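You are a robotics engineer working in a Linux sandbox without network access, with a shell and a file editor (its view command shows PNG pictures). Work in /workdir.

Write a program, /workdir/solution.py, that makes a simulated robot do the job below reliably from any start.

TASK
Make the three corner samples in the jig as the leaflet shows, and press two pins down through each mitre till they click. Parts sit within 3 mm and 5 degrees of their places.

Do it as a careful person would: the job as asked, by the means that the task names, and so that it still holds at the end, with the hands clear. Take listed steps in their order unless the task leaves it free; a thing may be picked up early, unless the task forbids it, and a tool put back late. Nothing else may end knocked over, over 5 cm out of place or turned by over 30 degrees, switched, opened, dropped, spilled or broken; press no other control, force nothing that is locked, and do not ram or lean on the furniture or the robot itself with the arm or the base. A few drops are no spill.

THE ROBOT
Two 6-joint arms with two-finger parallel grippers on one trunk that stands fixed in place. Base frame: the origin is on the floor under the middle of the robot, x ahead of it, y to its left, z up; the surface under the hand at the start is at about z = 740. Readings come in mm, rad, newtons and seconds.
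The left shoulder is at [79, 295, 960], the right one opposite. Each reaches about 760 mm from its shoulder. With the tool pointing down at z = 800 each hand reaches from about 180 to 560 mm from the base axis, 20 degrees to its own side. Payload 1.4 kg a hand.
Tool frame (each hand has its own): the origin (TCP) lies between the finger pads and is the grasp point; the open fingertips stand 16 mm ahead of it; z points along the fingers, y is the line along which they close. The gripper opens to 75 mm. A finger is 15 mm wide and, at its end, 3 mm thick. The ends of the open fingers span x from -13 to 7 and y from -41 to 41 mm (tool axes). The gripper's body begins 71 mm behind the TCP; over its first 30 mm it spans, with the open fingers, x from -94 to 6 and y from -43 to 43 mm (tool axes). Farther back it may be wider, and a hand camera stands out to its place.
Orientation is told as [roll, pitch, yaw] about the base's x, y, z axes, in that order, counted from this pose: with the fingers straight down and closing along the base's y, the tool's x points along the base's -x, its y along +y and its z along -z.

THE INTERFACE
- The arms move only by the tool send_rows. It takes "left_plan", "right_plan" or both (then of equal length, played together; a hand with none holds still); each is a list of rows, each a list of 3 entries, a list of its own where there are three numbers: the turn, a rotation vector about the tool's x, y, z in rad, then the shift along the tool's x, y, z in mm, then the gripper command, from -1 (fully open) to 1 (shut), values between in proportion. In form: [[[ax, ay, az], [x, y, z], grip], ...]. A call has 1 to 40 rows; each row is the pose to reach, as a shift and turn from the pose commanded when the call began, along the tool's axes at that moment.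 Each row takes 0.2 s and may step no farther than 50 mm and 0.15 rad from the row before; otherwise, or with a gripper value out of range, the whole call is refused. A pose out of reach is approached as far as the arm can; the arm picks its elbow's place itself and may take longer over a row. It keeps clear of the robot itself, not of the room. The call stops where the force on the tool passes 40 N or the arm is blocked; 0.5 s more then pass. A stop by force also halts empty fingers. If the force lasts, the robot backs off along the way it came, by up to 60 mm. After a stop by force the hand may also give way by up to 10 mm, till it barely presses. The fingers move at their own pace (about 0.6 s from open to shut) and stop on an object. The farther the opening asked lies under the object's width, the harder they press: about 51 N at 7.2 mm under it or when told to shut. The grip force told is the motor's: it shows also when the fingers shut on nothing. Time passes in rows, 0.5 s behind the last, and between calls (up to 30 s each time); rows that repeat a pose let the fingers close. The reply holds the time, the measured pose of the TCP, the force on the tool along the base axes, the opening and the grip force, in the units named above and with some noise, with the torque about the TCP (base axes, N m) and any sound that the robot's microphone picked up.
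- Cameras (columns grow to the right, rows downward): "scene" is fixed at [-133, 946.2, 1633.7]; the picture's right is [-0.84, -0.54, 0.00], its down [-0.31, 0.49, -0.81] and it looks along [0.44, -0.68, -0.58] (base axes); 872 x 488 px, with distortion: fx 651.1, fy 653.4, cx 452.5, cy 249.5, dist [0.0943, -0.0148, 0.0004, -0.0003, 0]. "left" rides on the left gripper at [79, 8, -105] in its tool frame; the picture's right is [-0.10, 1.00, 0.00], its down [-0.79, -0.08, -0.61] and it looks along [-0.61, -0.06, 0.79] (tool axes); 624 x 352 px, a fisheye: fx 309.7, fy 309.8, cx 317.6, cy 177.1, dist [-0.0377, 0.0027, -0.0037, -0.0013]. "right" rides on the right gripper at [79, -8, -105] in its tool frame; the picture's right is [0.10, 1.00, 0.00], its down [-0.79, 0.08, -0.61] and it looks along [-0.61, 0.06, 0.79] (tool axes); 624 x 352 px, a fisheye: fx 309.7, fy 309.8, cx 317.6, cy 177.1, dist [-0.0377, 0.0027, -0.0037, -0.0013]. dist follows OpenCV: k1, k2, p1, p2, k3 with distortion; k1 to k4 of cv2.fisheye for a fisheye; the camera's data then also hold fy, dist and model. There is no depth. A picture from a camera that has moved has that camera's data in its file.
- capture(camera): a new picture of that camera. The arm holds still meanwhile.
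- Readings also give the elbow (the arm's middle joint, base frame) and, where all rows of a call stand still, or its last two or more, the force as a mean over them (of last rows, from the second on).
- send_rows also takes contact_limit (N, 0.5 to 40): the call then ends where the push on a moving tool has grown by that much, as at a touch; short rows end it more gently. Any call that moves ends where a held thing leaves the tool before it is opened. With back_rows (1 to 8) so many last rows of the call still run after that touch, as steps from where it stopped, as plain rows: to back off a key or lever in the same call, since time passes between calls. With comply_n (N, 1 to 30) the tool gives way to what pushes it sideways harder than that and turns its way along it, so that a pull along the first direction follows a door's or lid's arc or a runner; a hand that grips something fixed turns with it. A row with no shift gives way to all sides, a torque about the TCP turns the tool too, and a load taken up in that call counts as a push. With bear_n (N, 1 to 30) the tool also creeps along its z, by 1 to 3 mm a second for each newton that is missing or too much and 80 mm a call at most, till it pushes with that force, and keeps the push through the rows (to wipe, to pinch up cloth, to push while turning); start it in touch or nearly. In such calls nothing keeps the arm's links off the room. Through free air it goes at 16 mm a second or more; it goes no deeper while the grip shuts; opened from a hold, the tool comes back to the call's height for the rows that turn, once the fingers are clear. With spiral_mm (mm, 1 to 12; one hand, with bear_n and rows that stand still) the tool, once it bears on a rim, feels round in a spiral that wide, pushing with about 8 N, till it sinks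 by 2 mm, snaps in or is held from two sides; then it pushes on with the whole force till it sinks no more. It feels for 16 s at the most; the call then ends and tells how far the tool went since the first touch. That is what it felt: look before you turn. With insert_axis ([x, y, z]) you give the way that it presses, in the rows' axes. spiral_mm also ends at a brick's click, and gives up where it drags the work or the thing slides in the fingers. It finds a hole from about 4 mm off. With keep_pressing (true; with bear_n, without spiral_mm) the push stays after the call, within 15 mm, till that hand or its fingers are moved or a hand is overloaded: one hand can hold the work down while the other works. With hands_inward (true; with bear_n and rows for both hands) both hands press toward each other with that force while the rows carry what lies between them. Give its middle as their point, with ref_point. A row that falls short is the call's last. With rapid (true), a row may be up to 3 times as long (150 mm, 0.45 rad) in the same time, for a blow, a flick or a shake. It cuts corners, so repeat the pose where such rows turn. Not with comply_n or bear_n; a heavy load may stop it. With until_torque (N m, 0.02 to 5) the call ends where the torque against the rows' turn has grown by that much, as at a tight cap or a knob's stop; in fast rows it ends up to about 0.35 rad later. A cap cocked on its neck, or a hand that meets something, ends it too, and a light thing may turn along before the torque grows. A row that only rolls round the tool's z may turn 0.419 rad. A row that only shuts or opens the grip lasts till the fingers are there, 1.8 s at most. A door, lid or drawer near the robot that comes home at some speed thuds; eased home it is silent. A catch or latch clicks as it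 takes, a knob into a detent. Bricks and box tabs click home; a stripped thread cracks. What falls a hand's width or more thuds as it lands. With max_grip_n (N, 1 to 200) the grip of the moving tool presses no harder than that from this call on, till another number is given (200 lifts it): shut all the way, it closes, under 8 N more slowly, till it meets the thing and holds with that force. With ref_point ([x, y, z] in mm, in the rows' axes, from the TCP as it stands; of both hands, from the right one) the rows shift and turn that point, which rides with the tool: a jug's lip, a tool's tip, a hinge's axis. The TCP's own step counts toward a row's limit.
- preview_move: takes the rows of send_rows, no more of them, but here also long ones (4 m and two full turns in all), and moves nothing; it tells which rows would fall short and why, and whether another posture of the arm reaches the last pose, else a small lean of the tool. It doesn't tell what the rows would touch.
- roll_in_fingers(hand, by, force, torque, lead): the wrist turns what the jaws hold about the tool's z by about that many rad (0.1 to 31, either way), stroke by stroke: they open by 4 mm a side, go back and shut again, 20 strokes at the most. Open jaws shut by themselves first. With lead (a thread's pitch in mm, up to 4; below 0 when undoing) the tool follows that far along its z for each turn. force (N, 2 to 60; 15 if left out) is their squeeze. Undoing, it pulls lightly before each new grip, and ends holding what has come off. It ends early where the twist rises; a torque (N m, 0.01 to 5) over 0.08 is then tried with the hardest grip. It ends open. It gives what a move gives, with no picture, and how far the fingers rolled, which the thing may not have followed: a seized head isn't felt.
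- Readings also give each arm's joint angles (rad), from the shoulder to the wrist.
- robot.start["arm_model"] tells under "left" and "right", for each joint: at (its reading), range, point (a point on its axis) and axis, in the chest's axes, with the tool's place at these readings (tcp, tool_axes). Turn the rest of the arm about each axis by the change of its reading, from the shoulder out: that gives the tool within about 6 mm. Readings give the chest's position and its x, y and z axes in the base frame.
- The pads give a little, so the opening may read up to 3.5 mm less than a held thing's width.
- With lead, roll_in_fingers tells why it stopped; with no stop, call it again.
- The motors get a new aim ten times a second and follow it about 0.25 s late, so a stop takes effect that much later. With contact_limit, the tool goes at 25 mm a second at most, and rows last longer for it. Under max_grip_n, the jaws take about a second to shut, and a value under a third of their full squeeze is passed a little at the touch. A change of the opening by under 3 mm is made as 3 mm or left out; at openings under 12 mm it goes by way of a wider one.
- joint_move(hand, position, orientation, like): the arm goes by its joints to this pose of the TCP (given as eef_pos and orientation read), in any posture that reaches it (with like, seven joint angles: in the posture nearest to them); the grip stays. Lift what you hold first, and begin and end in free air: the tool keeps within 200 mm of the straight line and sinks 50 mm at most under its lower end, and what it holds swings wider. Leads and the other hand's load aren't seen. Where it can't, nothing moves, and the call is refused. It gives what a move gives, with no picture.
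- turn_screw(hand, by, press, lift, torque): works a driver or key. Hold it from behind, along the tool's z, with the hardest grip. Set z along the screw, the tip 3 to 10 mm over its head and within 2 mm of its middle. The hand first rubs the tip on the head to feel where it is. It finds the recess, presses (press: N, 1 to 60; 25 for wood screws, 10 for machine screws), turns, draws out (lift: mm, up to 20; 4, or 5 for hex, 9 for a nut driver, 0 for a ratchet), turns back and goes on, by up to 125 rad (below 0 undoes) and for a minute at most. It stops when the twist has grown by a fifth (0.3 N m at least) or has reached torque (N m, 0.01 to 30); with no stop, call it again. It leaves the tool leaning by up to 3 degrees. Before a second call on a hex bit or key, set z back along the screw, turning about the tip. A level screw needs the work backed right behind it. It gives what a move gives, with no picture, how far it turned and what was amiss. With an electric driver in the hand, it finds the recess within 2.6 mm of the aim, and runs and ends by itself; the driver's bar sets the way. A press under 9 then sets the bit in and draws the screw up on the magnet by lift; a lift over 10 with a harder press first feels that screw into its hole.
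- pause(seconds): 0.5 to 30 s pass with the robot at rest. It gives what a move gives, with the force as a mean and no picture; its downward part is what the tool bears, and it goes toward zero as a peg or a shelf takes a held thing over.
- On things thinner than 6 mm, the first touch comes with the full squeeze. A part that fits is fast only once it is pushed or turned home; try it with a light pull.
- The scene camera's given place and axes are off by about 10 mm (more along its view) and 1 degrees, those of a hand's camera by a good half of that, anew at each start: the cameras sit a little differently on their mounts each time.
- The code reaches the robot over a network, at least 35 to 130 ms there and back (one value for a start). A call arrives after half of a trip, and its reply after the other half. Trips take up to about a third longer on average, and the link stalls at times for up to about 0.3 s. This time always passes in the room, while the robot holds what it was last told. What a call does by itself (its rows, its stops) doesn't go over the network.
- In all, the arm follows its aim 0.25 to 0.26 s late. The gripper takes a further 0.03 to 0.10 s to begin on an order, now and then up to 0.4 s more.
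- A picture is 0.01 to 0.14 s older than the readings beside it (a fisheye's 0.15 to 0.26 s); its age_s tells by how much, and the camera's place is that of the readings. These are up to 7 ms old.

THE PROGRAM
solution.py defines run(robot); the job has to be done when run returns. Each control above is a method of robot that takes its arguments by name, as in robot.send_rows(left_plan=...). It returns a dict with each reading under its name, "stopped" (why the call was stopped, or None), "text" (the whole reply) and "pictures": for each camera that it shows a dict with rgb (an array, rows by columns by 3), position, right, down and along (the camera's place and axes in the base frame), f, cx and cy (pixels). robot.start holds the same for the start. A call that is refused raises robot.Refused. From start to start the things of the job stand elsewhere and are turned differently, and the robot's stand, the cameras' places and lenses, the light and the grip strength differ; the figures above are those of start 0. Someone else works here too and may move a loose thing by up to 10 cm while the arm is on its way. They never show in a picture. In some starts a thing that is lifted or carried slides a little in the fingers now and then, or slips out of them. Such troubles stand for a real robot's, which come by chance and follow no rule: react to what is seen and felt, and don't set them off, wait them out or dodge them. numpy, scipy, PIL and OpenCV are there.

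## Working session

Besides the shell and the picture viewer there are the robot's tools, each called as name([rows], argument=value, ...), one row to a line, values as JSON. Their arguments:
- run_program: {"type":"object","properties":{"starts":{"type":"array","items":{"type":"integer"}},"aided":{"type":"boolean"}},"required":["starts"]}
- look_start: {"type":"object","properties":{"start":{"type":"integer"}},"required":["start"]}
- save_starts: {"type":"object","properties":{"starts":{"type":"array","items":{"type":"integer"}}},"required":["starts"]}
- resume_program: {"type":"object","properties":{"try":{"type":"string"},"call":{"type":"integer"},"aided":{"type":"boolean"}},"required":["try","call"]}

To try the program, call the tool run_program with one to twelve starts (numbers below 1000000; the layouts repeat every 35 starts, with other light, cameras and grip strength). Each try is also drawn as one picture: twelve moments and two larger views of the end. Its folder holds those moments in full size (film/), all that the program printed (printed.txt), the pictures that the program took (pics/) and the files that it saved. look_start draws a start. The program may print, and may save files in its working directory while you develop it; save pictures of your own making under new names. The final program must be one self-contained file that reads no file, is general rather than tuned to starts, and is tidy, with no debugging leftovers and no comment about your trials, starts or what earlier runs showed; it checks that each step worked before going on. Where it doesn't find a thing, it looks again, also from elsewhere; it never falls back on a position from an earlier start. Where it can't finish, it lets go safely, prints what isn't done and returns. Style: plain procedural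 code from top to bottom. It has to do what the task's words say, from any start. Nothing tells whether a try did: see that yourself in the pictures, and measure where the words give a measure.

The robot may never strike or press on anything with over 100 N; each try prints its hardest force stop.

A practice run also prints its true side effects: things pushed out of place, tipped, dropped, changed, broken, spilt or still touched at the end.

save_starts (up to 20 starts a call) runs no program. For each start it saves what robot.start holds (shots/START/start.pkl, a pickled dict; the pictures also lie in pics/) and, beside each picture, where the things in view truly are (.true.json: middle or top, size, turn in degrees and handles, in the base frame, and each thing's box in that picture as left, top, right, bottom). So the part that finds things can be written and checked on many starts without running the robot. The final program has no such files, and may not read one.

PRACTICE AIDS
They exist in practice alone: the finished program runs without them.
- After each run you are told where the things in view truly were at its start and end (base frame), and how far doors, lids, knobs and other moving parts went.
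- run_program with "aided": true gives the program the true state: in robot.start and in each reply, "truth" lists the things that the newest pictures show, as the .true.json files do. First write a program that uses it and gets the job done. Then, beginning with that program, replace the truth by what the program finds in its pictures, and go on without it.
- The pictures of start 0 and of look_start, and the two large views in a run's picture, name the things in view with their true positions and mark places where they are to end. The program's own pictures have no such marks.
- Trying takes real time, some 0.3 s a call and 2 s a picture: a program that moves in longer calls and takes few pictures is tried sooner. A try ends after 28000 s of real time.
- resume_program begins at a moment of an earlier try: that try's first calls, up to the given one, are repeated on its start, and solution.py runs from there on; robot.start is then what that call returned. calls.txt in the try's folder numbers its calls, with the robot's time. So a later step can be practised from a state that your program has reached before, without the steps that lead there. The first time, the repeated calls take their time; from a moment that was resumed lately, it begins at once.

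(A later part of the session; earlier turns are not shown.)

```bash
cd /workdir && ls && wc -l src/*.py && cat src/a_geom.py src/b_vision.py
```

```text
L
build.py
dev
exp
k0.py
k1.py
k2.py
k3.py
lst.py
mont.py
mp.py
pics
pz.py
runs
shots
solution.py
src
start0
t1.py
t10.py
t11.py
t12.py
t13.py
t2.py
t20.py
t21.py
t3.py
t4.py
t5.py
t6.py
t7.py
t8.py
t9.py
tmp
up.py
v
zz.py
  165 src/a_geom.py
  208 src/b_vision.py
   99 src/c_models.py
  317 src/d_arm.py
  232 src/e_plan.py
  119 src/g_legs.py
  251 src/h_pins.py
 1391 total
"""Makes three mitred corner samples in the pinning jig and pins them.

Lengths are in mm. The world frame is the job board's: its origin is the middle of the board's top, x points away
from the robot and y to the robot's left. Every picture of a hand's camera is matched against a solid model of the
board, which tells where the hand truly is; legs and pins are measured in the same pictures.
"""
import cv2
import numpy as np
from scipy.ndimage import correlate, median_filter
from scipy.spatial import ConvexHull
from scipy.spatial.transform import Rotation

S = {}  # all that the program knows about the robot and the job
HANDS = ('left', 'right')
SIDE = {'left': 1.0, 'right': -1.0}
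EYE = np.eye(4)
UP = np.array([0.0, 0.0, 1.0])


# ---------------------------------------------------------------- poses

def rot_x(a):
    c, s = np.cos(a), np.sin(a)
    return np.array([[1, 0, 0], [0, c, -s], [0, s, c]])


def rot_y(a):
    c, s = np.cos(a), np.sin(a)
    return np.array([[c, 0, s], [0, 1, 0], [-s, 0, c]])


def rot_z(a):
    c, s = np.cos(a), np.sin(a)
    return np.array([[c, -s, 0], [s, c, 0], [0, 0, 1]])


def rot_vec(w):
    return cv2.Rodrigues(np.array(w, float))[0]


def vec_of(R):
    return Rotation.from_matrix(R).as_rotvec()


def pose(R, p=(0, 0, 0)):
    T = np.eye(4)
    T[:3, :3], T[:3, 3] = R, p
    return T


def shift(p):
    return pose(np.eye(3), p)


def inv(T):
    return pose(T[:3, :3].T, -T[:3, :3].T @ T[:3, 3])


def apply(T, P):
    return np.asarray(P, float) @ T[:3, :3].T + T[:3, 3]


def twist(x):
    return pose(rot_vec(x[3:]), x[:3])


def untwist(T):
    return np.r_[T[:3, 3], vec_of(T[:3, :3])]


def nudged(T, x):
    """T shifted by x[:3] and turned about its own origin by x[3:], both in the outer axes."""
    return pose(rot_vec(x[3:]) @ T[:3, :3], T[:3, 3] + x[:3])


def offset(T, base):
    """The x with nudged(base, x) == T."""
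    return np.r_[T[:3, 3] - base[:3, 3], vec_of(T[:3, :3] @ base[:3, :3].T)]


def turned_about(point, w):
    R = rot_vec(w)
    return pose(R, point - R @ point)


def norm(v):
    return np.linalg.norm(v, axis=-1)


def unit(v):
    v = np.asarray(v, float)
    return v / (norm(v)[..., None] + 1e-12)


def grid(*axes):
    return np.stack(np.meshgrid(*axes, indexing='ij'), -1).reshape(-1, len(axes))


def firmness(*spread):
    return np.diag(1 / np.array(spread, float) ** 2)


# ---------------------------------------------------------------- the arms' geometry

DOWN = np.diag([-1.0, 1.0, -1.0])
JOINT_LOW = np.array([-2.583, -1.536, 0.40, -1.536, 0.035, -2.059])
JOINT_HIGH = np.array([3.019, 2.059, 3.054, 1.536, 3.107, 2.059])
TCP_FROM_WRIST = np.array([44, 0, 166.3])


def tool_pose(p, yaw=0.0, pitch=0.0):
    """Fingers down, leant away from the robot by pitch and then turned about the vertical by yaw."""
    return pose(rot_z(yaw) @ rot_y(-pitch) @ DOWN, p)


def chain(hand, q):
    """The tool's pose in the base frame, and a point on each joint's axis with that axis."""
    s = -SIDE[hand]
    A = rot_z(s * q[0])
    foot = np.array([60, -s * 300, 960.0])
    shoulder = foot + A @ [20, 0, 0]
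    elbow = shoulder + A @ rot_y(q[1]) @ [0, 0, 264]
    cuff = elbow + A @ rot_y(q[1] + q[2] - np.pi / 2) @ [245, 0, 60]
    D = A @ rot_y(q[1] + q[2] + q[3] - np.pi)
    wrist = cuff + D @ [0, 0, -74]
    F = D @ rot_x(-s * (q[4] - np.pi / 2))
    R = F @ rot_z(-s * q[5]) @ DOWN
    axes = np.array([s * A[:, 2], A[:, 1], A[:, 1], A[:, 1], -s * D[:, 0], -s * F[:, 2]])
    return pose(R, wrist + R @ TCP_FROM_WRIST), np.array([foot, shoulder, elbow, cuff, wrist, wrist]), axes


def forward(hand, q):
    return chain(hand, q)[0]


def inverse(hand, T):
    """Joint angles for tool poses in the base frame. Where the arm is too short, the elbow's is out of range."""
    s, M, fore = -SIDE[hand], T[..., :3, :3] @ DOWN, np.hypot(245, 60)
    x, y, z = np.moveaxis(T[..., :3, 3] - T[..., :3, :3] @ TCP_FROM_WRIST - [60, -s * 300, 960], -1, 0)
    heading = np.arctan2(y, x)
    aside = np.cos(heading)[..., None] * M[..., 1, :] - np.sin(heading)[..., None] * M[..., 0, :]
    lean = np.arctan2(np.cos(heading) * M[..., 0, 2] + np.sin(heading) * M[..., 1, 2], M[..., 2, 2])
    x, z = np.hypot(x, y) + 74 * np.sin(lean) - 20, z + 74 * np.cos(lean)
    r = np.clip(np.hypot(x, z), 20, 263.999 + fore)
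    q1 = np.arctan2(x, z) - np.arccos((r * r + 264 ** 2 - fore ** 2) / (2 * r * 264))
    q2 = np.arccos((r * r - 264 ** 2 - fore ** 2) / (2 * 264 * fore)) + np.arctan2(60, 245)
    return np.stack([s * heading, q1, q2, lean + np.pi - q1 - q2, np.pi / 2 + s * np.arcsin(aside[..., 2] * 0.999999),
                     -s * np.arctan2(aside[..., 0], aside[..., 1])], -1)


def joint_margins(q):
    return np.minimum(q - JOINT_LOW, JOINT_HIGH - q)


def jacobian(hand, q, point=(0, 0, 0)):
    """How a point of the tool moves, and the tool turns, with each joint (base axes)."""
    T, points, axes = chain(hand, q)
    return np.vstack([np.cross(axes, apply(T, point) - points).T, axes.T])


def gravity_torques(hand, q):
    T, points, axes = chain(hand, q)
    centres = np.array([points[1:3].mean(0), points[2:4].mean(0), points[3], points[4], apply(T, [-40, 0, -100])])
    weights = np.outer([1.4, 1.0, 0.45, 0.4, 0.65], -9.81e-3 * UP)
    return np.array([axes[j] @ np.cross(centres - points[j], weights)[max(j - 1, 0):].sum(0) for j in range(6)])


# ---------------------------------------------------------------- solids, as the cameras see them

COLOURS = {'blue': (115, 145, 178), 'green': (95, 135, 112), 'wood': (190, 150, 100), 'black': (55, 55, 57),
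           'grey': (128, 130, 134), 'red': (110, 52, 58), 'cut': (135, 130, 120), 'hand': (62, 60, 60),
           'grey patch': (170, 170, 175), 'red patch': (165, 55, 60), 'unknown': (120, 120, 120)}
MATERIAL = {name: k for k, name in enumerate(COLOURS)}
LOG_COLOUR = np.log(np.array(list(COLOURS.values()), float))


def box(x0, x1, y0, y1, z0, z1):
    return grid([x0, x1], [y0, y1], [z0, z1]).astype(float)


def prism(axis, a0, a1, profile):
    return np.array([np.insert(np.array(p, float), axis, a) for a in (a0, a1) for p in profile])


def make_body(solids, step=5.0):
    """From convex solids (corners, material): their planes, and points along the edges that show."""
    planes, points, directions, materials = [], [], [], []
    for corners, material in solids:
        faces = []
        for face in ConvexHull(corners).equations:
            if not any(np.abs(face - known).max() < 1e-3 for known in faces):
                faces.append(face)
        faces = np.array(faces)
        planes.append(faces)
        on = np.abs(corners @ faces[:, :3].T + faces[:, 3]) < 2e-3
        for i, j in zip(*np.nonzero(np.tril(on.astype(int) @ on.T >= 2, -1))):
            along = corners[j] - corners[i]
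            n = round(norm(along) / (step if norm(along) < 300 else 2 * step) + 0.3)
            points += [corners[i] + along * (k + 0.5) / n for k in range(n)]
            directions += [unit(along)] * n
            materials += [material] * n
    most = max(len(faces) for faces in planes)
    planes = np.array([faces[np.arange(most) % len(faces)] for faces in planes])
    points, directions = np.array(points), np.array(directions)
    a = unit(np.cross(directions, [0.31, 0.53, 0.79]))
    b = np.cross(directions, a)
    buried = sum((depths(planes, points + 0.04 * (a * np.cos(t) + b * np.sin(t))) < 0).any(1)
                 for t in np.arange(36) * np.pi / 18)
    keep = (buried != 18) & (buried < 35) & (np.array(materials) != 'green')
    keep &= np.isin(np.arange(len(points)), np.unique(points.round(1), axis=0, return_index=True)[1])
    low, high = np.array([c.min(0) for c, _ in solids]), np.array([c.max(0) for c, _ in solids])
    return {'planes': planes, 'low': low, 'high': high, 'centre': (low + high) / 2, 'radius': norm(high - low) / 2,
            'material': np.array([[MATERIAL[m]] * most for _, m in solids]), 'points': points[keep],
            'directions': directions[keep], 'concave': buried[keep] > 18,
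            'corners': np.array([c[np.arange(12) % len(c)] for c, _ in solids]),
            'frame': np.vstack([points[keep]] + [c for c, _ in solids])}


def depths(planes, points):
    """For each point and convex solid, how far the point lies outside the solid's farthest face."""
    flat = planes.reshape(-1, 4)
    return (points @ flat[:, :3].T + flat[:, 3]).reshape(len(points), *planes.shape[:2]).max(2)


def cast(items, rays):
    """The first hit of each ray among items (body, pose in the camera's frame): distance, item, material, normal."""
    distance, who = np.full(len(rays), np.inf), np.full(len(rays), -1)
    material, normal = np.full(len(rays), MATERIAL['unknown']), np.zeros((len(rays), 3))
    for k, (body, T) in enumerate(items):
        origin, local = inv(T)[:3, 3], rays @ T[:3, :3]
        centres = body['centre'] - origin
        ahead = local @ centres.T
        ray, solid = np.nonzero(((centres ** 2).sum(1) - ahead ** 2 < body['radius'] ** 2) & (ahead > -body['radius']))
        if not len(ray):
            continue
        planes = body['planes']
        rate = np.einsum('ikc,ic->ik', planes[solid, :, :3], local[ray])
        rate[np.abs(rate) < 1e-9] = 1e-9
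        t = -(planes[:, :, :3] @ origin + planes[:, :, 3])[solid] / rate
        face = np.where(rate < 0, t, -np.inf).argmax(1)
        entry = t[np.arange(len(ray)), face]
        hit = np.nonzero((entry < np.where(rate > 0, t, np.inf).min(1)) & (entry > 0) & (entry < distance[ray]))[0]
        hit = hit[np.argsort(-entry[hit])]
        distance[ray[hit]], who[ray[hit]] = entry[hit], k
        material[ray[hit]] = body['material'][solid[hit], face[hit]]
        normal[ray[hit]] = planes[solid[hit], face[hit], :3] @ T[:3, :3].T
    return distance, who, material, normal


def prepared(picture):
    axes = np.array([picture['right'], picture['down'], picture['along']]).T
    u, _, v = np.linalg.svd(axes)
    return dict(picture, soft=cv2.GaussianBlur(picture['rgb'].astype(np.float32), (0, 0), 0.7),
                told=pose(u @ v, picture['position']), up=axes[2])


def project(picture, P):
    k, r = picture['dist'], np.hypot(P[..., 0], P[..., 1]) + 1e-9
    if picture['model'] == 'fisheye':
        t = np.minimum(np.arctan2(r, P[..., 2]), 1.45)
        scale = t * np.polyval([k[3], k[2], k[1], k[0], 1], t * t) / r
    else:
        z = np.maximum(P[..., 2], 0.7 * r)
        scale = np.polyval([k[4], k[1], k[0], 1], (r / z) ** 2) / z
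    return P[..., :2] * scale[..., None] * [picture['f'], picture['fy']] + [picture['cx'], picture['cy']]


def pixel_rays(picture, uv):
    focal = np.array([picture['f'], picture['fy']])
    a = (np.asarray(uv, float) - [picture['cx'], picture['cy']]) / focal
    for _ in range(7):
        r = norm(a)[..., None] + 1e-9
        if picture['model'] == 'fisheye':
            rays = np.concatenate([a / r * np.sin(r), np.cos(r)], -1)
        else:
            rays = unit(np.concatenate([a, np.ones_like(r)], -1))
        a = a + 0.97 * (uv - project(picture, rays)) / focal
    return rays


def in_frame(picture, uv):
    height, width = picture['rgb'].shape[:2]
    inside = (np.abs(uv[..., 0] - width / 2) < width / 2 - 3) & (np.abs(uv[..., 1] - height / 2) < height / 2 - 3)
    return inside & ((picture['model'] != 'fisheye') | (norm(uv - [picture['cx'], picture['cy']]) < 297))


def sample(image, uv):
    flat = uv.reshape(-1, 2).astype(np.float32)
    padded = np.vstack([flat, np.zeros((1000 - len(flat) % 1000, 2), np.float32)]).reshape(-1, 1000, 2)
    values = cv2.remap(image, padded, None, cv2.INTER_LINEAR, borderMode=cv2.BORDER_REPLICATE)
    return values.reshape(-1, *image.shape[2:])[:len(flat)].reshape(uv.shape[:-1] + image.shape[2:])


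def find_edges(picture, items, k, reach):
    """For the visible edge points of item k: the likeliest edges of the picture within reach pixels across them."""
    body, T = items[k]
    P = apply(T, body['points'])
    index = np.nonzero(in_frame(picture, project(picture, P)))[0]
    index = index[cast(items, unit(P[index]))[0] > norm(P[index]) - 0.7]
    P, along = P[index], body['directions'][index] @ T[:3, :3].T
    uv, rays, across = project(picture, P), unit(P), np.cross(unit(P), along)
    tangent = unit(project(picture, P + 0.1 * along) - uv)
    normal = tangent[:, ::-1] * [1, -1]
    normal *= np.sign(((project(picture, P + 0.1 * across) - uv) * normal).sum(1))[:, None]

    # What the model shows on either side tells whether an edge is to be expected, and in which colours.
    distance, who, material, facing = [
        a.reshape(4, len(P), *a.shape[1:]) for a in
        cast(items, np.vstack([unit(rays + unit(across) * s / picture['f']) for s in (-2.2, -0.4, 0.4, 2.2)]))]
    alike = (material[1:] == material[:-1]) & (who[1:] == who[:-1])
    same_face = alike & (((facing[1:] * facing[:-1]).sum(2) > 0.99) | (who[1:] < 0))
    colour = LOG_COLOUR[material] + np.log(0.62 + 0.38 * np.clip(facing @ picture['up'], -0.3, 1))[..., None]
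    expected, outline, clean = colour[2] - colour[1], material[1] != material[2], same_face[0] & same_face[2]
    unknown = (material[1:3] == MATERIAL['unknown']).any(0)
    use = (norm(across) > 0.25) & ~same_face[1] & ((who == k) | (distance > 0.98 * norm(P) - 1)).all(0)
    use &= outline if reach > 8 or body.get('outline only') else clean | outline & alike[0] & alike[2]
    worth = np.where(outline, 1.0, np.where(np.abs(expected[:, 0]) > 0.15, 0.6, 0.3)) * np.where(clean, 1, 0.4)
    worth *= np.where(unknown, 0.4, 1) * np.where(body['concave'][index] & ~outline, 0.3, 1)
    index, uv, normal, tangent, expected, worth, unknown = [
        a[use] for a in (index, uv, normal, tangent, expected, worth, unknown)]

    g = 2 if reach < 8 else 1
    steps = np.arange(-(reach + 3) * g, (reach + 3) * g + 1) / g
    line = uv[:, None] + steps[:, None] * normal[:, None]
    profile = sum(sample(picture['soft'], line + t * tangent[:, None]) for t in (-1.5, 0, 1.5)) / 3
    slope = norm(profile[:, 2 * g:] - profile[:, :-2 * g])
    before, peak, after = [slope[:, g + d:slope.shape[1] - g + d] for d in (-1, 0, 1)]
    at = steps[2 * g:-2 * g] + np.clip((before - after) / np.minimum(before - 2 * peak + after, -1e-6), -1, 1) / 2 / g
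    change = np.log(profile[:, 4 * g:] + 8) - np.log(profile[:, :-4 * g] + 8)
    light, light_due = change.mean(2), expected.mean(1)[:, None]
    tint, tint_due = change - light[..., None], (expected - light_due)[:, None]
    likely = np.exp(-0.5 * (norm(tint - 0.8 * tint_due) / (0.13 + 0.3 * norm(tint_due))) ** 2)
    likely *= np.where((light * light_due < 0) & (np.abs(light_due) > 0.15) & (norm(tint_due) < 0.3), 0.15, 1)
    weight = np.where(unknown[:, None], 0.7, likely) * peak ** 2 / (peak ** 2 + 14.0 ** 2)
    weight *= (peak >= before) & (peak > after) & in_frame(picture, line[:, 2 * g:-2 * g])
    best = np.argsort(-weight, axis=1)[:, :4]
    return {'points': body['points'][index], 'normal': normal, 'worth': worth,
            'at': (uv * normal).sum(1)[:, None] + np.take_along_axis(at, best, 1),
            'weight': np.take_along_axis(weight, best, 1)}


def match_edges(picture, edges, T, sigma):
    """Each edge point's place across its edge, its miss in pixels and its weight, with the body at T."""
    place = (project(picture, apply(T, edges['points'])) * edges['normal']).sum(1)
    miss = edges['at'] - place[:, None]
    weight = edges['weight'] / (1 + (miss / sigma) ** 2 / 2) ** 2
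    best = np.arange(len(place)), weight.argmax(1)
    return place, miss[best], weight[best] * edges['worth']


def refine(X, views, prior, reaches):
    """Moves the pose X till the model's edges lie on the pictures' edges.

    views(X) lists (picture, items in its camera's frame, the items that count); prior is the firmness of X as given.
    Gives the pose, the share of the expected edges that was found, how much was expected, and the firmness gained.
    """
    start = X
    for reach in reaches:
        found = [(v, k, find_edges(picture, items, k, reach))
                 for v, (picture, items, counted) in enumerate(views(X)) for k in counted]
        for sigma in np.geomspace(reach / 1.5, max(0.55, reach / 5), 4):
            now, varied = views(X), [views(X @ twist(x)) for x in np.eye(6) * 1e-4]
            gained, pull, share, due = np.zeros((6, 6)), np.zeros(6), 0.0, 1e-6
            for v, k, edges in found:
                picture = now[v][0]
                place, miss, weight = match_edges(picture, edges, now[v][1][k][1], sigma)
                moved = project(picture, np.array([apply(other[v][1][k][1], edges['points']) for other in varied]))
                J = ((moved * edges['normal']).sum(2) - place) / 1e-4
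                gained += (J * weight) @ J.T / sigma ** 2
                pull += (J * weight) @ miss / sigma ** 2
                share, due = share + weight.sum(), due + edges['worth'].sum()
            X = X @ twist(np.linalg.solve(gained + prior, pull - prior @ untwist(inv(start) @ X)))
    return {'pose': X, 'score': share / due, 'due': due, 'gained': gained}
```

```bash
cd /workdir && cat src/c_models.py src/d_arm.py
```

```text
# ---------------------------------------------------------------- the things of the job

LEG_COLOURS = ('red', 'grey', 'black')
STATION_Y = {'red': -125.0, 'grey': 0.0, 'black': 125.0}
LEG_AXES = {'upright': [0, 1, 2], 'lying': [0, 2, 1]}  # the axes along its thickness, its width and its length
JIG_X = 60.4
POCKET_RIM, CHANNEL_RIM, SAMPLE_TOP = 56.4, 98.7, 111.5
HOLES_Y = (43.0, 34.0)  # along a lying leg, from its middle
PIN_PLACES = [np.array([-60.0, 100.0 - 40 * k, 25.0]) for k in range(6)]  # the tops of their heads
PIN_LENGTH = 25.0
LEG_PROFILE = ([(0, 0), (23.8, 0), (23.8, 15.4), (20.6, 17.5), (0, 17.9)],
               [(23.8, 7.5), (29.8, 7.5), (29.8, 11), (23.8, 15.4)])  # (from the outer face, from the back)


def wall(axis, a0, a1, inner, outer, z0, z1):
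    """A wall along an axis, with a lead-in on its inner side."""
    lead = inner + 2.1 * np.sign(outer - inner)
    return prism(axis, a0, a1, [(inner, z0), (outer, z0), (outer, z1), (lead, z1), (inner, z1 - 2.3)])


def board_body():
    wood = [box(-71.8, -47.6, -112.2, 112.2, 0, 11.6)]
    for x, inward in ((6.1, 1), (114.4, -1)):
        for s in (1, -1):
            wood += [box(x, x + 30.3 * inward, 204.2 * s, 198.9 * s, 0, 5.7),
                     box(x, x + 5.3 * inward, 198.9 * s, 173.9 * s, 0, 5.7)]
    for x, y in ((-90, 300), (-5, 370), (80, 335)):
        for s in (1, -1):
            wood += [wall(0, x - 17.4, x + 17.4, y + 15.1 * s, y + 23.1 * s, 0, 21.8),
                     wall(1, y - 15.1, y + 15.1, x + 9.4 * s, x + 17.4 * s, 0, 21.8),
                     wall(1, -368.2, -290.5, x + 0.4 + 9.4 * s, x + 0.4 + 17.4 * s, 0, 24.7)]
        wood += [wall(0, x - 9, x + 9.8, -360.2, -368.2, 0, 24.7), box(x - 9, x + 9.8, -360.2, -290.5, 0, 7.1),
                 box(x + 2.3, x + 9.8, -360.2, -290.5, 7.1, 13.4)]
    flat = [(box(-164.5, 164.5, -429.6, 429.6, -9, 0), 'blue'), (box(-215, 420, -440, 440, -40, -9), 'green')]
    return make_body(flat + [(corners, 'wood') for corners in wood])


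def jig_body():
    x, half, outer = JIG_X, 9.43, 17.4
    wood, patches = [box(15.5, 104.7, -194.9, 194.9, 0, 11.4)], []
    for colour, y in STATION_Y.items():
        wood += [wall(0, x - outer, x + outer, y + 50.3, y + 58.2, 11.4, POCKET_RIM),
                 box(x - outer, x + outer, y - 57.9, y + 19.7, 11.4, 81.4),
                 box(x + 1.95, x + half, y - 50, y + 19.7, 81.4, 87.3),
                 wall(0, x - half, x + half, y - 50, y - 57.9, 81.4, CHANNEL_RIM)]
        for s in (1, -1):
            wood += [wall(1, y + 19.7, y + 50.3, x + half * s, x + outer * s, 11.4, POCKET_RIM),
                     wall(1, y - 57.9, y + 19.7, x + half * s, x + outer * s, 81.4, CHANNEL_RIM)]
        patches.append((box(20.5, 36.5, y - 25, y + 15, 11.4, 11.7), 'black' if colour == 'black' else colour + ' patch'))
    return make_body([(corners, 'wood') for corners in wood] + patches)


def leg_body(kind, colour):
    """A leg about its middle, with the axes that it has in the jig."""
    order = LEG_AXES[kind]
    body = make_body([(np.array([(9 - v, 15 - u, a) for u, v in part for a in (-50, 50 - u)])[:, order], colour)
                      for part in LEG_PROFILE], step=2.5)
    body['material'][np.abs(body['planes'][:, :, order[2]]) > 0.5] = MATERIAL['cut']
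    return body


def seat(leg):
    """Where a leg belongs."""
    y = STATION_Y[leg['colour']]
    middle = (JIG_X, y + 35, SAMPLE_TOP - 50) if leg['kind'] == 'upright' else (JIG_X, y, SAMPLE_TOP - 15)
    return S['jig'] @ shift(middle)


def finger_body(side):
    # Each section: z, the near and the far edge's x, the pad's y at those edges, and the back's y.
    sections = [(16, 6.5, -5.9, 0, 0, 2.8), (-10.7, 6.4, -28.5, 0, 0.7, 7.6), (-40.7, 6.5, -56.3, 1.4, 2.8, 20),
                (-53, 6.8, -80, 2, 3.6, 23.2)]
    rings = [np.array([(near, a, z), (near, back, z), (far, b, z), (far, b + 0.7 * (back - a), z)]) * [1, side, 1]
             for z, near, far, a, b, back in sections]
    return dict(make_body([(np.vstack(pair), 'hand') for pair in zip(rings, rings[1:])], step=2.5), **{'outline only': True})


def build_models():
    S['board body'], S['jig body'] = board_body(), jig_body()
    S['leg body'] = {(kind, colour): leg_body(kind, colour) for kind in ('upright', 'lying') for colour in LEG_COLOURS}
    S['finger body'] = {side: finger_body(side) for side in (1, -1)}
    S['root body'] = {side: make_body([(box(-94, 9, 2 * side, 25 * side, -75, -53.01), 'hand')], 8) for side in (1, -1)}
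    S['palm body'] = make_body([(box(-96, 14, -50, 50, -100, -66), 'hand')], 8)
    S['pin body'] = make_body([(box(-2, 2, -2, 2, -PIN_LENGTH, 0), 'hand')])
    S['housing body'] = make_body([(box(*sides), 'hand') for sides in (
        (-99, 14, -52, 52, -104, -53), (-81, -7, -37, 37, -205, -104), (14, 65, -16, 16, -122, -94),
        (61, 105, -26, 26, -134, -88))], 12)
    S['shelf body'] = make_body([(box(-200, 150, -420, 420, 600, 905), 'hand')], 12)
    S['room body'] = make_body([(box(-215, 700, -900, 900, -60, -9), 'green'), (box(-215, 0, 495, 680, -9, 25), 'green'),
                                (prism(1, -220, 220, [(225, -9), (430, -9), (430, 256), (350, 256)]), 'wood')], 12)
    S['grasps'] = {kind: leg_grasps(kind) for kind in LEG_AXES}


def hand_items(T, gap):
    """The fingers, their roots and the palm of a tool at T."""
    return [(S[part][side], T @ shift((0, side * gap / 2, 0))) for part in ('finger body', 'root body')
            for side in (1, -1)] + [(S['palm body'], T)]


# ---------------------------------------------------------------- where the hands truly are

ERROR_SPREAD = np.r_[0.05, [0.03] * 5, 30, 30, 10, [0.015] * 2, 0.002, 0.002, 0.02, 0.02, [3] * 3, [0.01] * 3, [0.008] * 6,
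                     [0.0015] * 6]
LOCAL_SPREAD = np.array([0.6, 0.6, 0.6, 0.002, 0.002, 0.002])
PICTURE_SPREAD = np.array([0.2, 0.2, 0.2, 0.0007, 0.0007, 0.0007])


def error_terms(hand, q, lag):
    """How joint offsets, the stand, sag, the tool's seat, gearing and play each would displace the tool."""
    T, points, _ = chain(hand, q)
    J, R, zero = jacobian(hand, q), T[:3, :3], np.zeros((3, 3))
    stand = np.block([[np.eye(3), np.cross(np.eye(3), T[:3, 3] - points[0]).T], [zero, np.eye(3)]])
    return np.hstack([J, stand[:, :5], (J * gravity_torques(hand, q))[:, 1:5], np.block([[R, zero], [zero, R]]),
                      J * (q - [0, 0.5, 1.5, 1, 1.57, 0]), J * np.tanh(lag / 0.004)]) * ERROR_SPREAD


def error_links(arm, q, terms):
    """Covariance between the error at q and the errors seen so far."""
    near = np.exp(-0.5 * (norm(arm['seen q'] - q) / 0.4) ** 2)
    return terms @ arm['seen terms'].T + np.kron(near, np.diag(LOCAL_SPREAD ** 2))


def learn_error(hand, T, noise):
    """Takes in that the tool was seen at T with this covariance (base axes)."""
    arm = S[hand]
    arm['seen'].append((arm['q'], error_terms(hand, arm['q'], arm['lag']), offset(S['board'] @ T, forward(hand, arm['q'])), noise))
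    if len(arm['seen']) > 60:
        apart = norm(arm['seen q'][:, None] - arm['seen q']) + np.tril(np.full((60, 60), np.inf))
        del arm['seen'][apart[:-8].min(1).argmin()]
    arm['seen q'], arm['seen terms'] = np.array([s[0] for s in arm['seen']]), np.vstack([s[1] for s in arm['seen']])
    K = np.vstack([error_links(arm, q, terms) for q, terms, _, _ in arm['seen']])
    for k, seen in enumerate(arm['seen']):
        K[6 * k:6 * k + 6, 6 * k:6 * k + 6] += seen[3] + np.diag(PICTURE_SPREAD ** 2)
    arm['seen inverse'] = np.linalg.inv(K)
    arm['seen weights'] = arm['seen inverse'] @ np.concatenate([s[2] for s in arm['seen']])
    arm['stand'] = shift(-(arm['seen weights'] @ arm['seen terms'] * ERROR_SPREAD)[6:9]) @ S['board']


def error_at(hand, q, lag=np.zeros(6)):
    arm = S[hand]
    return error_links(arm, q, error_terms(hand, q, lag)) @ arm['seen weights'] if arm['seen'] else np.zeros(6)


def error_doubt(hand):
    """Covariance of the tool's present true pose (base axes)."""
    arm = S[hand]
    terms = error_terms(hand, arm['q'], arm['lag'])
    doubt = terms @ terms.T + np.diag(LOCAL_SPREAD ** 2 + PICTURE_SPREAD ** 2)
    if arm['seen']:
        links = error_links(arm, arm['q'], terms)
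        doubt -= links @ arm['seen inverse'] @ links.T
    return doubt


def tool_at(hand, q, lag=np.zeros(6)):
    return inv(S['board']) @ nudged(forward(hand, q), error_at(hand, q, lag))


def tool_now(hand):
    return tool_at(hand, S[hand]['q'], S[hand]['lag'])


def joints_for(hand, T):
    """The joint readings at which the tool truly is at T; None if there are none."""
    goal = S['board'] @ T
    q = inverse(hand, goal)
    for _ in range(3 if q[2] < 0.9 else 2):
        q = inverse(hand, nudged(goal, -error_at(hand, q)))
    return q if joint_margins(q).min() > 0.03 else None


def world_items():
    items = [(S['board body'], EYE), (S['jig body'], S['jig'])]
    return items + [(leg['body'], leg['pose']) for leg in S['legs'] if leg['pose'] is not None]


def carried_items(hand, T):
    arm = S[hand]
    return hand_items(T, arm['gap']) + ([(arm['holds']['body'], T @ arm['grasp'])] if arm['holds'] else [])


def seen_from(camera, items):
    view = inv(camera)
    return [(body, view @ T) for body, T in items]


def blueness(picture):
    """About 1 where the picture has the board's colour, about -1 elsewhere."""
    logs = np.log(picture['soft'] + 10)
    blue = logs[..., 2] - logs[..., 1]
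    return np.clip((blue - np.percentile(blue[logs.mean(2) > 4], 93) + 0.14) / 0.06, -1, 1).astype(np.float32)


def align_roughly(picture, camera, own, span):
    """Turns the camera till the board's blue lies where the picture is blue."""
    uv = grid(np.arange(6, 620, 7.0), np.arange(4, 350, 7.0))
    rays = pixel_rays(picture, uv)
    free = in_frame(picture, uv) & (cast(own, rays)[1] < 0)
    rays, seen = rays[free], sample(blueness(picture), uv[free])
    rows, columns = np.arange(-60, 410, 4.0), np.arange(-60, 690, 4.0)
    wide = pixel_rays(picture, grid(rows, columns)[:, ::-1])
    for reach, n in ((span, 11), (span / 4, 7)):
        due = cast(seen_from(camera, world_items()), wide)[2] == MATERIAL['blue']
        due = cv2.GaussianBlur(2 * due.reshape(len(rows), -1).astype(np.float32) - 1, (0, 0), 0.8)
        turns = grid(*[np.linspace(-reach, reach, n)] * 3)
        scores = [(sample(due, (project(picture, rays @ rot_vec(w).T) + 60) / 4) * seen).mean() - 0.3 * w @ w for w in turns]
        camera = camera @ pose(rot_vec(turns[np.argmax(scores)]))
    return camera


def capture(camera):
    return prepared(S['robot'].capture(camera=camera)['pictures'][camera])


def locate(hand, picture):
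    """Finds the camera's true pose from the board and the jig in the picture, and learns the arm's error from it."""
    arm = S[hand]
    mount, expected = arm['mount'], tool_now(hand)
    picture['own'] = own = seen_from(mount, carried_items(hand, EYE))
    axes = np.kron(np.eye(2), (S['board'] @ expected)[:3, :3])
    doubt = axes.T @ error_doubt(hand) @ axes
    blur = np.sqrt(np.trace(doubt[:3, :3]) / 200 ** 2 + np.trace(doubt[3:, 3:])) * picture['f']
    world = world_items()

    def views(T):
        return [(picture, seen_from(T @ mount, world) + own, (0, 1))]

    best = None
    for span in (0, 0.11) if blur < 10 else (0.11, 0.2):
        if span:
            start = align_roughly(picture, expected @ mount, own, span) @ inv(mount)
            fit = refine(start, views, firmness(15, 15, 15, 0.05, 0.05, 0.05), (20, 10, 6, 3))
        else:
            fit = refine(expected, views, np.linalg.inv(9 * doubt), (10, 5, 3) if blur > 2.5 else (5, 3))
        if best is None or fit['score'] > best['score'] + 0.05:
            best = fit
        if best['score'] > 0.42 or best['due'] < 25:
            break
    picture['located'] = best['score'] > 0.36 and best['due'] > 25
    if picture['located']:
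        learn_error(hand, best['pose'], axes @ np.linalg.inv(best['gained'] / 8 + firmness(50, 50, 50, 0.2, 0.2, 0.2)) @ axes.T)
    picture['fit'] = best
    picture['tool'] = best['pose'] if picture['located'] else expected
    picture['pose'] = picture['tool'] @ mount
    return picture


def look(hand):
    return locate(hand, capture(hand))


def find_mount(hand, shots):
    """How the camera sits on its gripper, from the fingers' outlines in (picture, gap) pairs."""
    def views(mount):
        return [(picture, seen_from(mount, hand_items(EYE, gap)), (0, 1)) for picture, gap in shots]

    return refine(S[hand]['told mount'], views, firmness(3.5, 3.5, 6.5, 0.006, 0.006, 0.006), (30, 16, 8, 4, 3))


def find_board(pictures):
    """The board's pose in the base frame, roughly, from where the hands' cameras see its blue and its wood."""
    spots, seen = [], []
    for hand, picture in pictures.items():
        uv = grid(np.arange(6, 620, 9.0), np.arange(4, 350, 9.0))
        rays = pixel_rays(picture, uv)
        down = rays @ picture['told'][:3, :3].T
        use = in_frame(picture, uv) & (down[:, 2] < -0.35)
        use &= cast(seen_from(S[hand]['mount'], hand_items(EYE, S[hand]['gap'])), rays)[1] < 0
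        eye = picture['told'][:3, 3]
        spots.append((eye + down[use] * (755 - eye[2]) / down[use, 2:])[:, :2])
        logs = np.log(sample(picture['soft'], uv[use]) + 10)
        seen.append(np.c_[sample(blueness(picture), uv[use]), np.clip((logs[:, 0] - logs[:, 2] - 0.3) / 0.15, 0, 1)])
    spots, seen = np.vstack(spots), np.vstack(seen)
    cells = grid(np.arange(-500, 501, 5.0), np.arange(-700, 701, 5.0), [3.0])
    wood = np.any([((cells > low) & (cells < high)).all(1) for body in (S['board body'], S['jig body'])
                   for low, high in zip(body['low'], body['high'])], 0)
    blue = (np.abs(cells[:, :2]) < [165, 430]).all(1) & ~wood
    behind_jig = (np.abs(cells[:, :2] - [160, 0]) < [60, 230]).all(1)
    due = np.c_[np.where(blue, 1, -1), np.where(wood, 3, -3 * blue)] * ~behind_jig[:, None]
    due = cv2.GaussianBlur(due.reshape(201, 281, 2).astype(np.float32), (0, 0), 1.5)
    best = np.array([480.0, 0.0, 0.0])
    for reach, counts in (((220, 360, 0.3), (23, 31, 7)), ((24, 30, 0.06), (7, 7, 7))):
        tries = best + grid(*[np.linspace(-r, r, n) for r, n in zip(reach, counts)])
        scores = [(sample(due, (((spots - (x, y)) @ rot_z(yaw)[:2, :2] + (500, 700)) / 5)[:, ::-1]) * seen).sum()
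                  for x, y, yaw in tries]
        best = tries[np.argmax(scores)]
    return pose(rot_z(best[2]), (best[0], best[1], 749))


# ---------------------------------------------------------------- moving the arms

STIFFNESS = np.array([80.0, 80.0, 80.0, 11.0, 11.0, 11.0])  # N m per rad
SLIDING_LAG = np.array([0.0028, 0.014, 0.009, 0.009, 0.005, 0.006])  # a joint comes to rest this far behind its aim
LEAST_SLIP = np.array([0.0012, 0.005, 0.003, 0.005, 0.003, 0.003])
SLIP_SPREAD = np.array([0.0012, 0.003, 0.0025, 0.004, 0.002, 0.002])


def take_readings(reply):
    S['reply'] = reply
    for hand in HANDS:
        arm = S[hand]
        T = pose(Rotation.from_euler('xyz', reply[hand + '_orientation']).as_matrix() @ DOWN, reply[hand + '_eef_pos'])
        q = np.delete(reply[hand + '_joint angles'], 2)
        scale = np.array([1 / 0.08] * 3 + [1 / 0.0004] * 3)  # the pose is told more finely than the joints are
        A = np.vstack([jacobian(hand, q) * scale[:, None], np.eye(6) / 0.0005])
        arm['q'] = q + np.linalg.lstsq(A, np.r_[offset(T, forward(hand, q)) * scale, np.zeros(6)], rcond=None)[0]
        arm['gap'], arm['squeeze'] = reply[hand + '_finger_gap'], reply[hand + '_finger_force']
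        arm['force'] = np.array(reply.get(hand + '_mean force') or reply[hand + '_ft_force'])
        arm.setdefault('aim', arm['q'])
        arm['lag'] = arm['aim'] - arm['q']


def rows_for(hand, aims):
    back, grip = inv(forward(hand, S[hand]['aim'])), 1 - S[hand]['opening'] / 37.5
    steps = [untwist(back @ forward(hand, q)) for q in aims]
    return [[step[3:].tolist(), step[:3].tolist(), grip] for step in steps]


def send(hand, aims, **options):
    """Sends joint aims, one a row. Tells whether all of them ran."""
    for k in range(0, len(aims), 40):
        part = aims[k:k + 40]
        reply = S['robot'].send_rows(**{hand + '_plan': rows_for(hand, part)}, **options)
        S[hand]['aim'] = part[-1]
        take_readings(reply)
        if reply['stopped'] or 'short' in reply['text'] or 'out of reach' in reply['text']:
            S[hand]['aim'] = S[hand]['q']
            return False
    return True


def between(hand, a, b, step, turn=0.11):
    """Evenly spaced joint angles after a, up to b."""
    probes = [forward(hand, q) for q in np.linspace(a, b, 5)]
    moves = np.array([offset(y, x) for x, y in zip(probes, probes[1:])])
    n = int(np.ceil(4 * max(norm(moves[:, :3]).max() / step, norm(moves[:, 3:]).max() / turn, 1e-6)))
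    return list(np.linspace(a, b, n + 1)[1:])


def follow(hand, path, extra=0.0):
    """Runs through joint angles, with each joint's aim leading by its friction's lag, and comes to rest."""
    arm = S[hand]
    lead, last, aims = arm['lag'].copy(), arm['q'].copy(), []
    for q in path:
        moving = np.abs(q - last) > 0.0015
        lead = np.where(moving, np.sign(q - last) * SLIDING_LAG, lead)
        last = np.where(moving, q, last)
        aims.append(np.clip(last + lead + extra, JOINT_LOW - [0, 0, 0.1, 0, 0, 0], JOINT_HIGH))
    rows = [q for a, b in zip([arm['aim']] + aims, aims) for q in between(hand, a, b, 45, 0.14)]
    return send(hand, rows + rows[-1:])


def set_gap(hand, opening, **options):
    S[hand]['opening'] = opening
    return send(hand, [S[hand]['aim']] * 4, **options)


def line(hand, goal, step=10.0):
    """Joint angles along the straight way from the tool's present pose to the goal; None if part is out of reach."""
    start = tool_now(hand)
    way = offset(goal, start)
    n = int(np.ceil(max(norm(way[:3]) / step, norm(way[3:]) / 0.06, 1e-6)))
    path = [joints_for(hand, nudged(start, way * k / n)) for k in range(1, n + 1)]
    return None if any(q is None for q in path) else path


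def board_jacobian(hand, point):
    return np.kron(np.eye(2), S['board'][:3, :3].T) @ jacobian(hand, S[hand]['q'], point)


def settle(hand, goal, point, within, tries, slope=UP):
    """Brings a point of the tool to where it is with the tool at goal, within (across the slope, in height, in turn).

    The joints stick and slip, so each try moves only those that promise most and leaves the others at ease.
    """
    arm, urge, metric = S[hand], np.zeros(6), np.eye(6)
    metric[:2, 2] = -slope[:2]
    metric /= np.repeat(within, (2, 1, 3))[:, None]
    choices = grid(*[(False, True)] * 6)[1:]
    for attempt in range(tries + 1):
        miss = metric @ offset(goal @ shift(point), tool_now(hand) @ shift(point))
        if max(norm(miss[:2]), abs(miss[2]), norm(miss[3:])) < 1 or attempt == tries:
            break
        J = metric @ board_jacobian(hand, point)
        steps = np.linalg.solve((J.T @ J) * choices[:, None] * choices[..., None] + np.eye(6), ((J.T @ miss) * choices)[..., None])[..., 0]
        steps = np.sign(steps) * np.maximum(np.abs(steps), LEAST_SLIP) * choices
        step = steps[np.argmin(norm(miss - steps @ J.T) ** 2 + choices @ (norm(J.T) * SLIP_SPREAD) ** 2)]
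        before = arm['q']
        urge = np.where(urge * step > 0, urge, 0)
        send(hand, between(hand, arm['aim'], before + step + np.sign(step) * SLIDING_LAG + urge, 45, 0.14))
        urge = np.where((arm['q'] - before) * step < 0.35 * step ** 2, urge + np.sign(step) * 0.6 * LEAST_SLIP, 0)
    return attempt < tries, attempt


def begin(robot):
    S.clear()
    S.update(robot=robot, jig=EYE, legs=[], pins=list(PIN_PLACES))
    build_models()
    for hand in HANDS:
        S[hand] = {'seen': [], 'holds': None, 'opening': 75.0}
    take_readings(robot.start)
    pictures = {hand: prepared(robot.start['pictures'][hand]) for hand in HANDS}
    for hand, picture in pictures.items():
        S[hand]['told mount'] = inv(forward(hand, S[hand]['q'])) @ picture['told']
        S[hand]['mount'] = find_mount(hand, [(picture, S[hand]['gap'])])['pose']
    S['board'] = find_board(pictures)


def jump(hand, q):
    """Goes to joint angles by the robot's own joint move, which also renews what is known of the arm's aim."""
    T = forward(hand, q)
    S[hand]['aim'] = q
    take_readings(S['robot'].joint_move(hand=hand, position=T[:3, 3].tolist(),
                                        orientation=Rotation.from_matrix(T[:3, :3] @ DOWN).as_euler('xyz').tolist()))
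```

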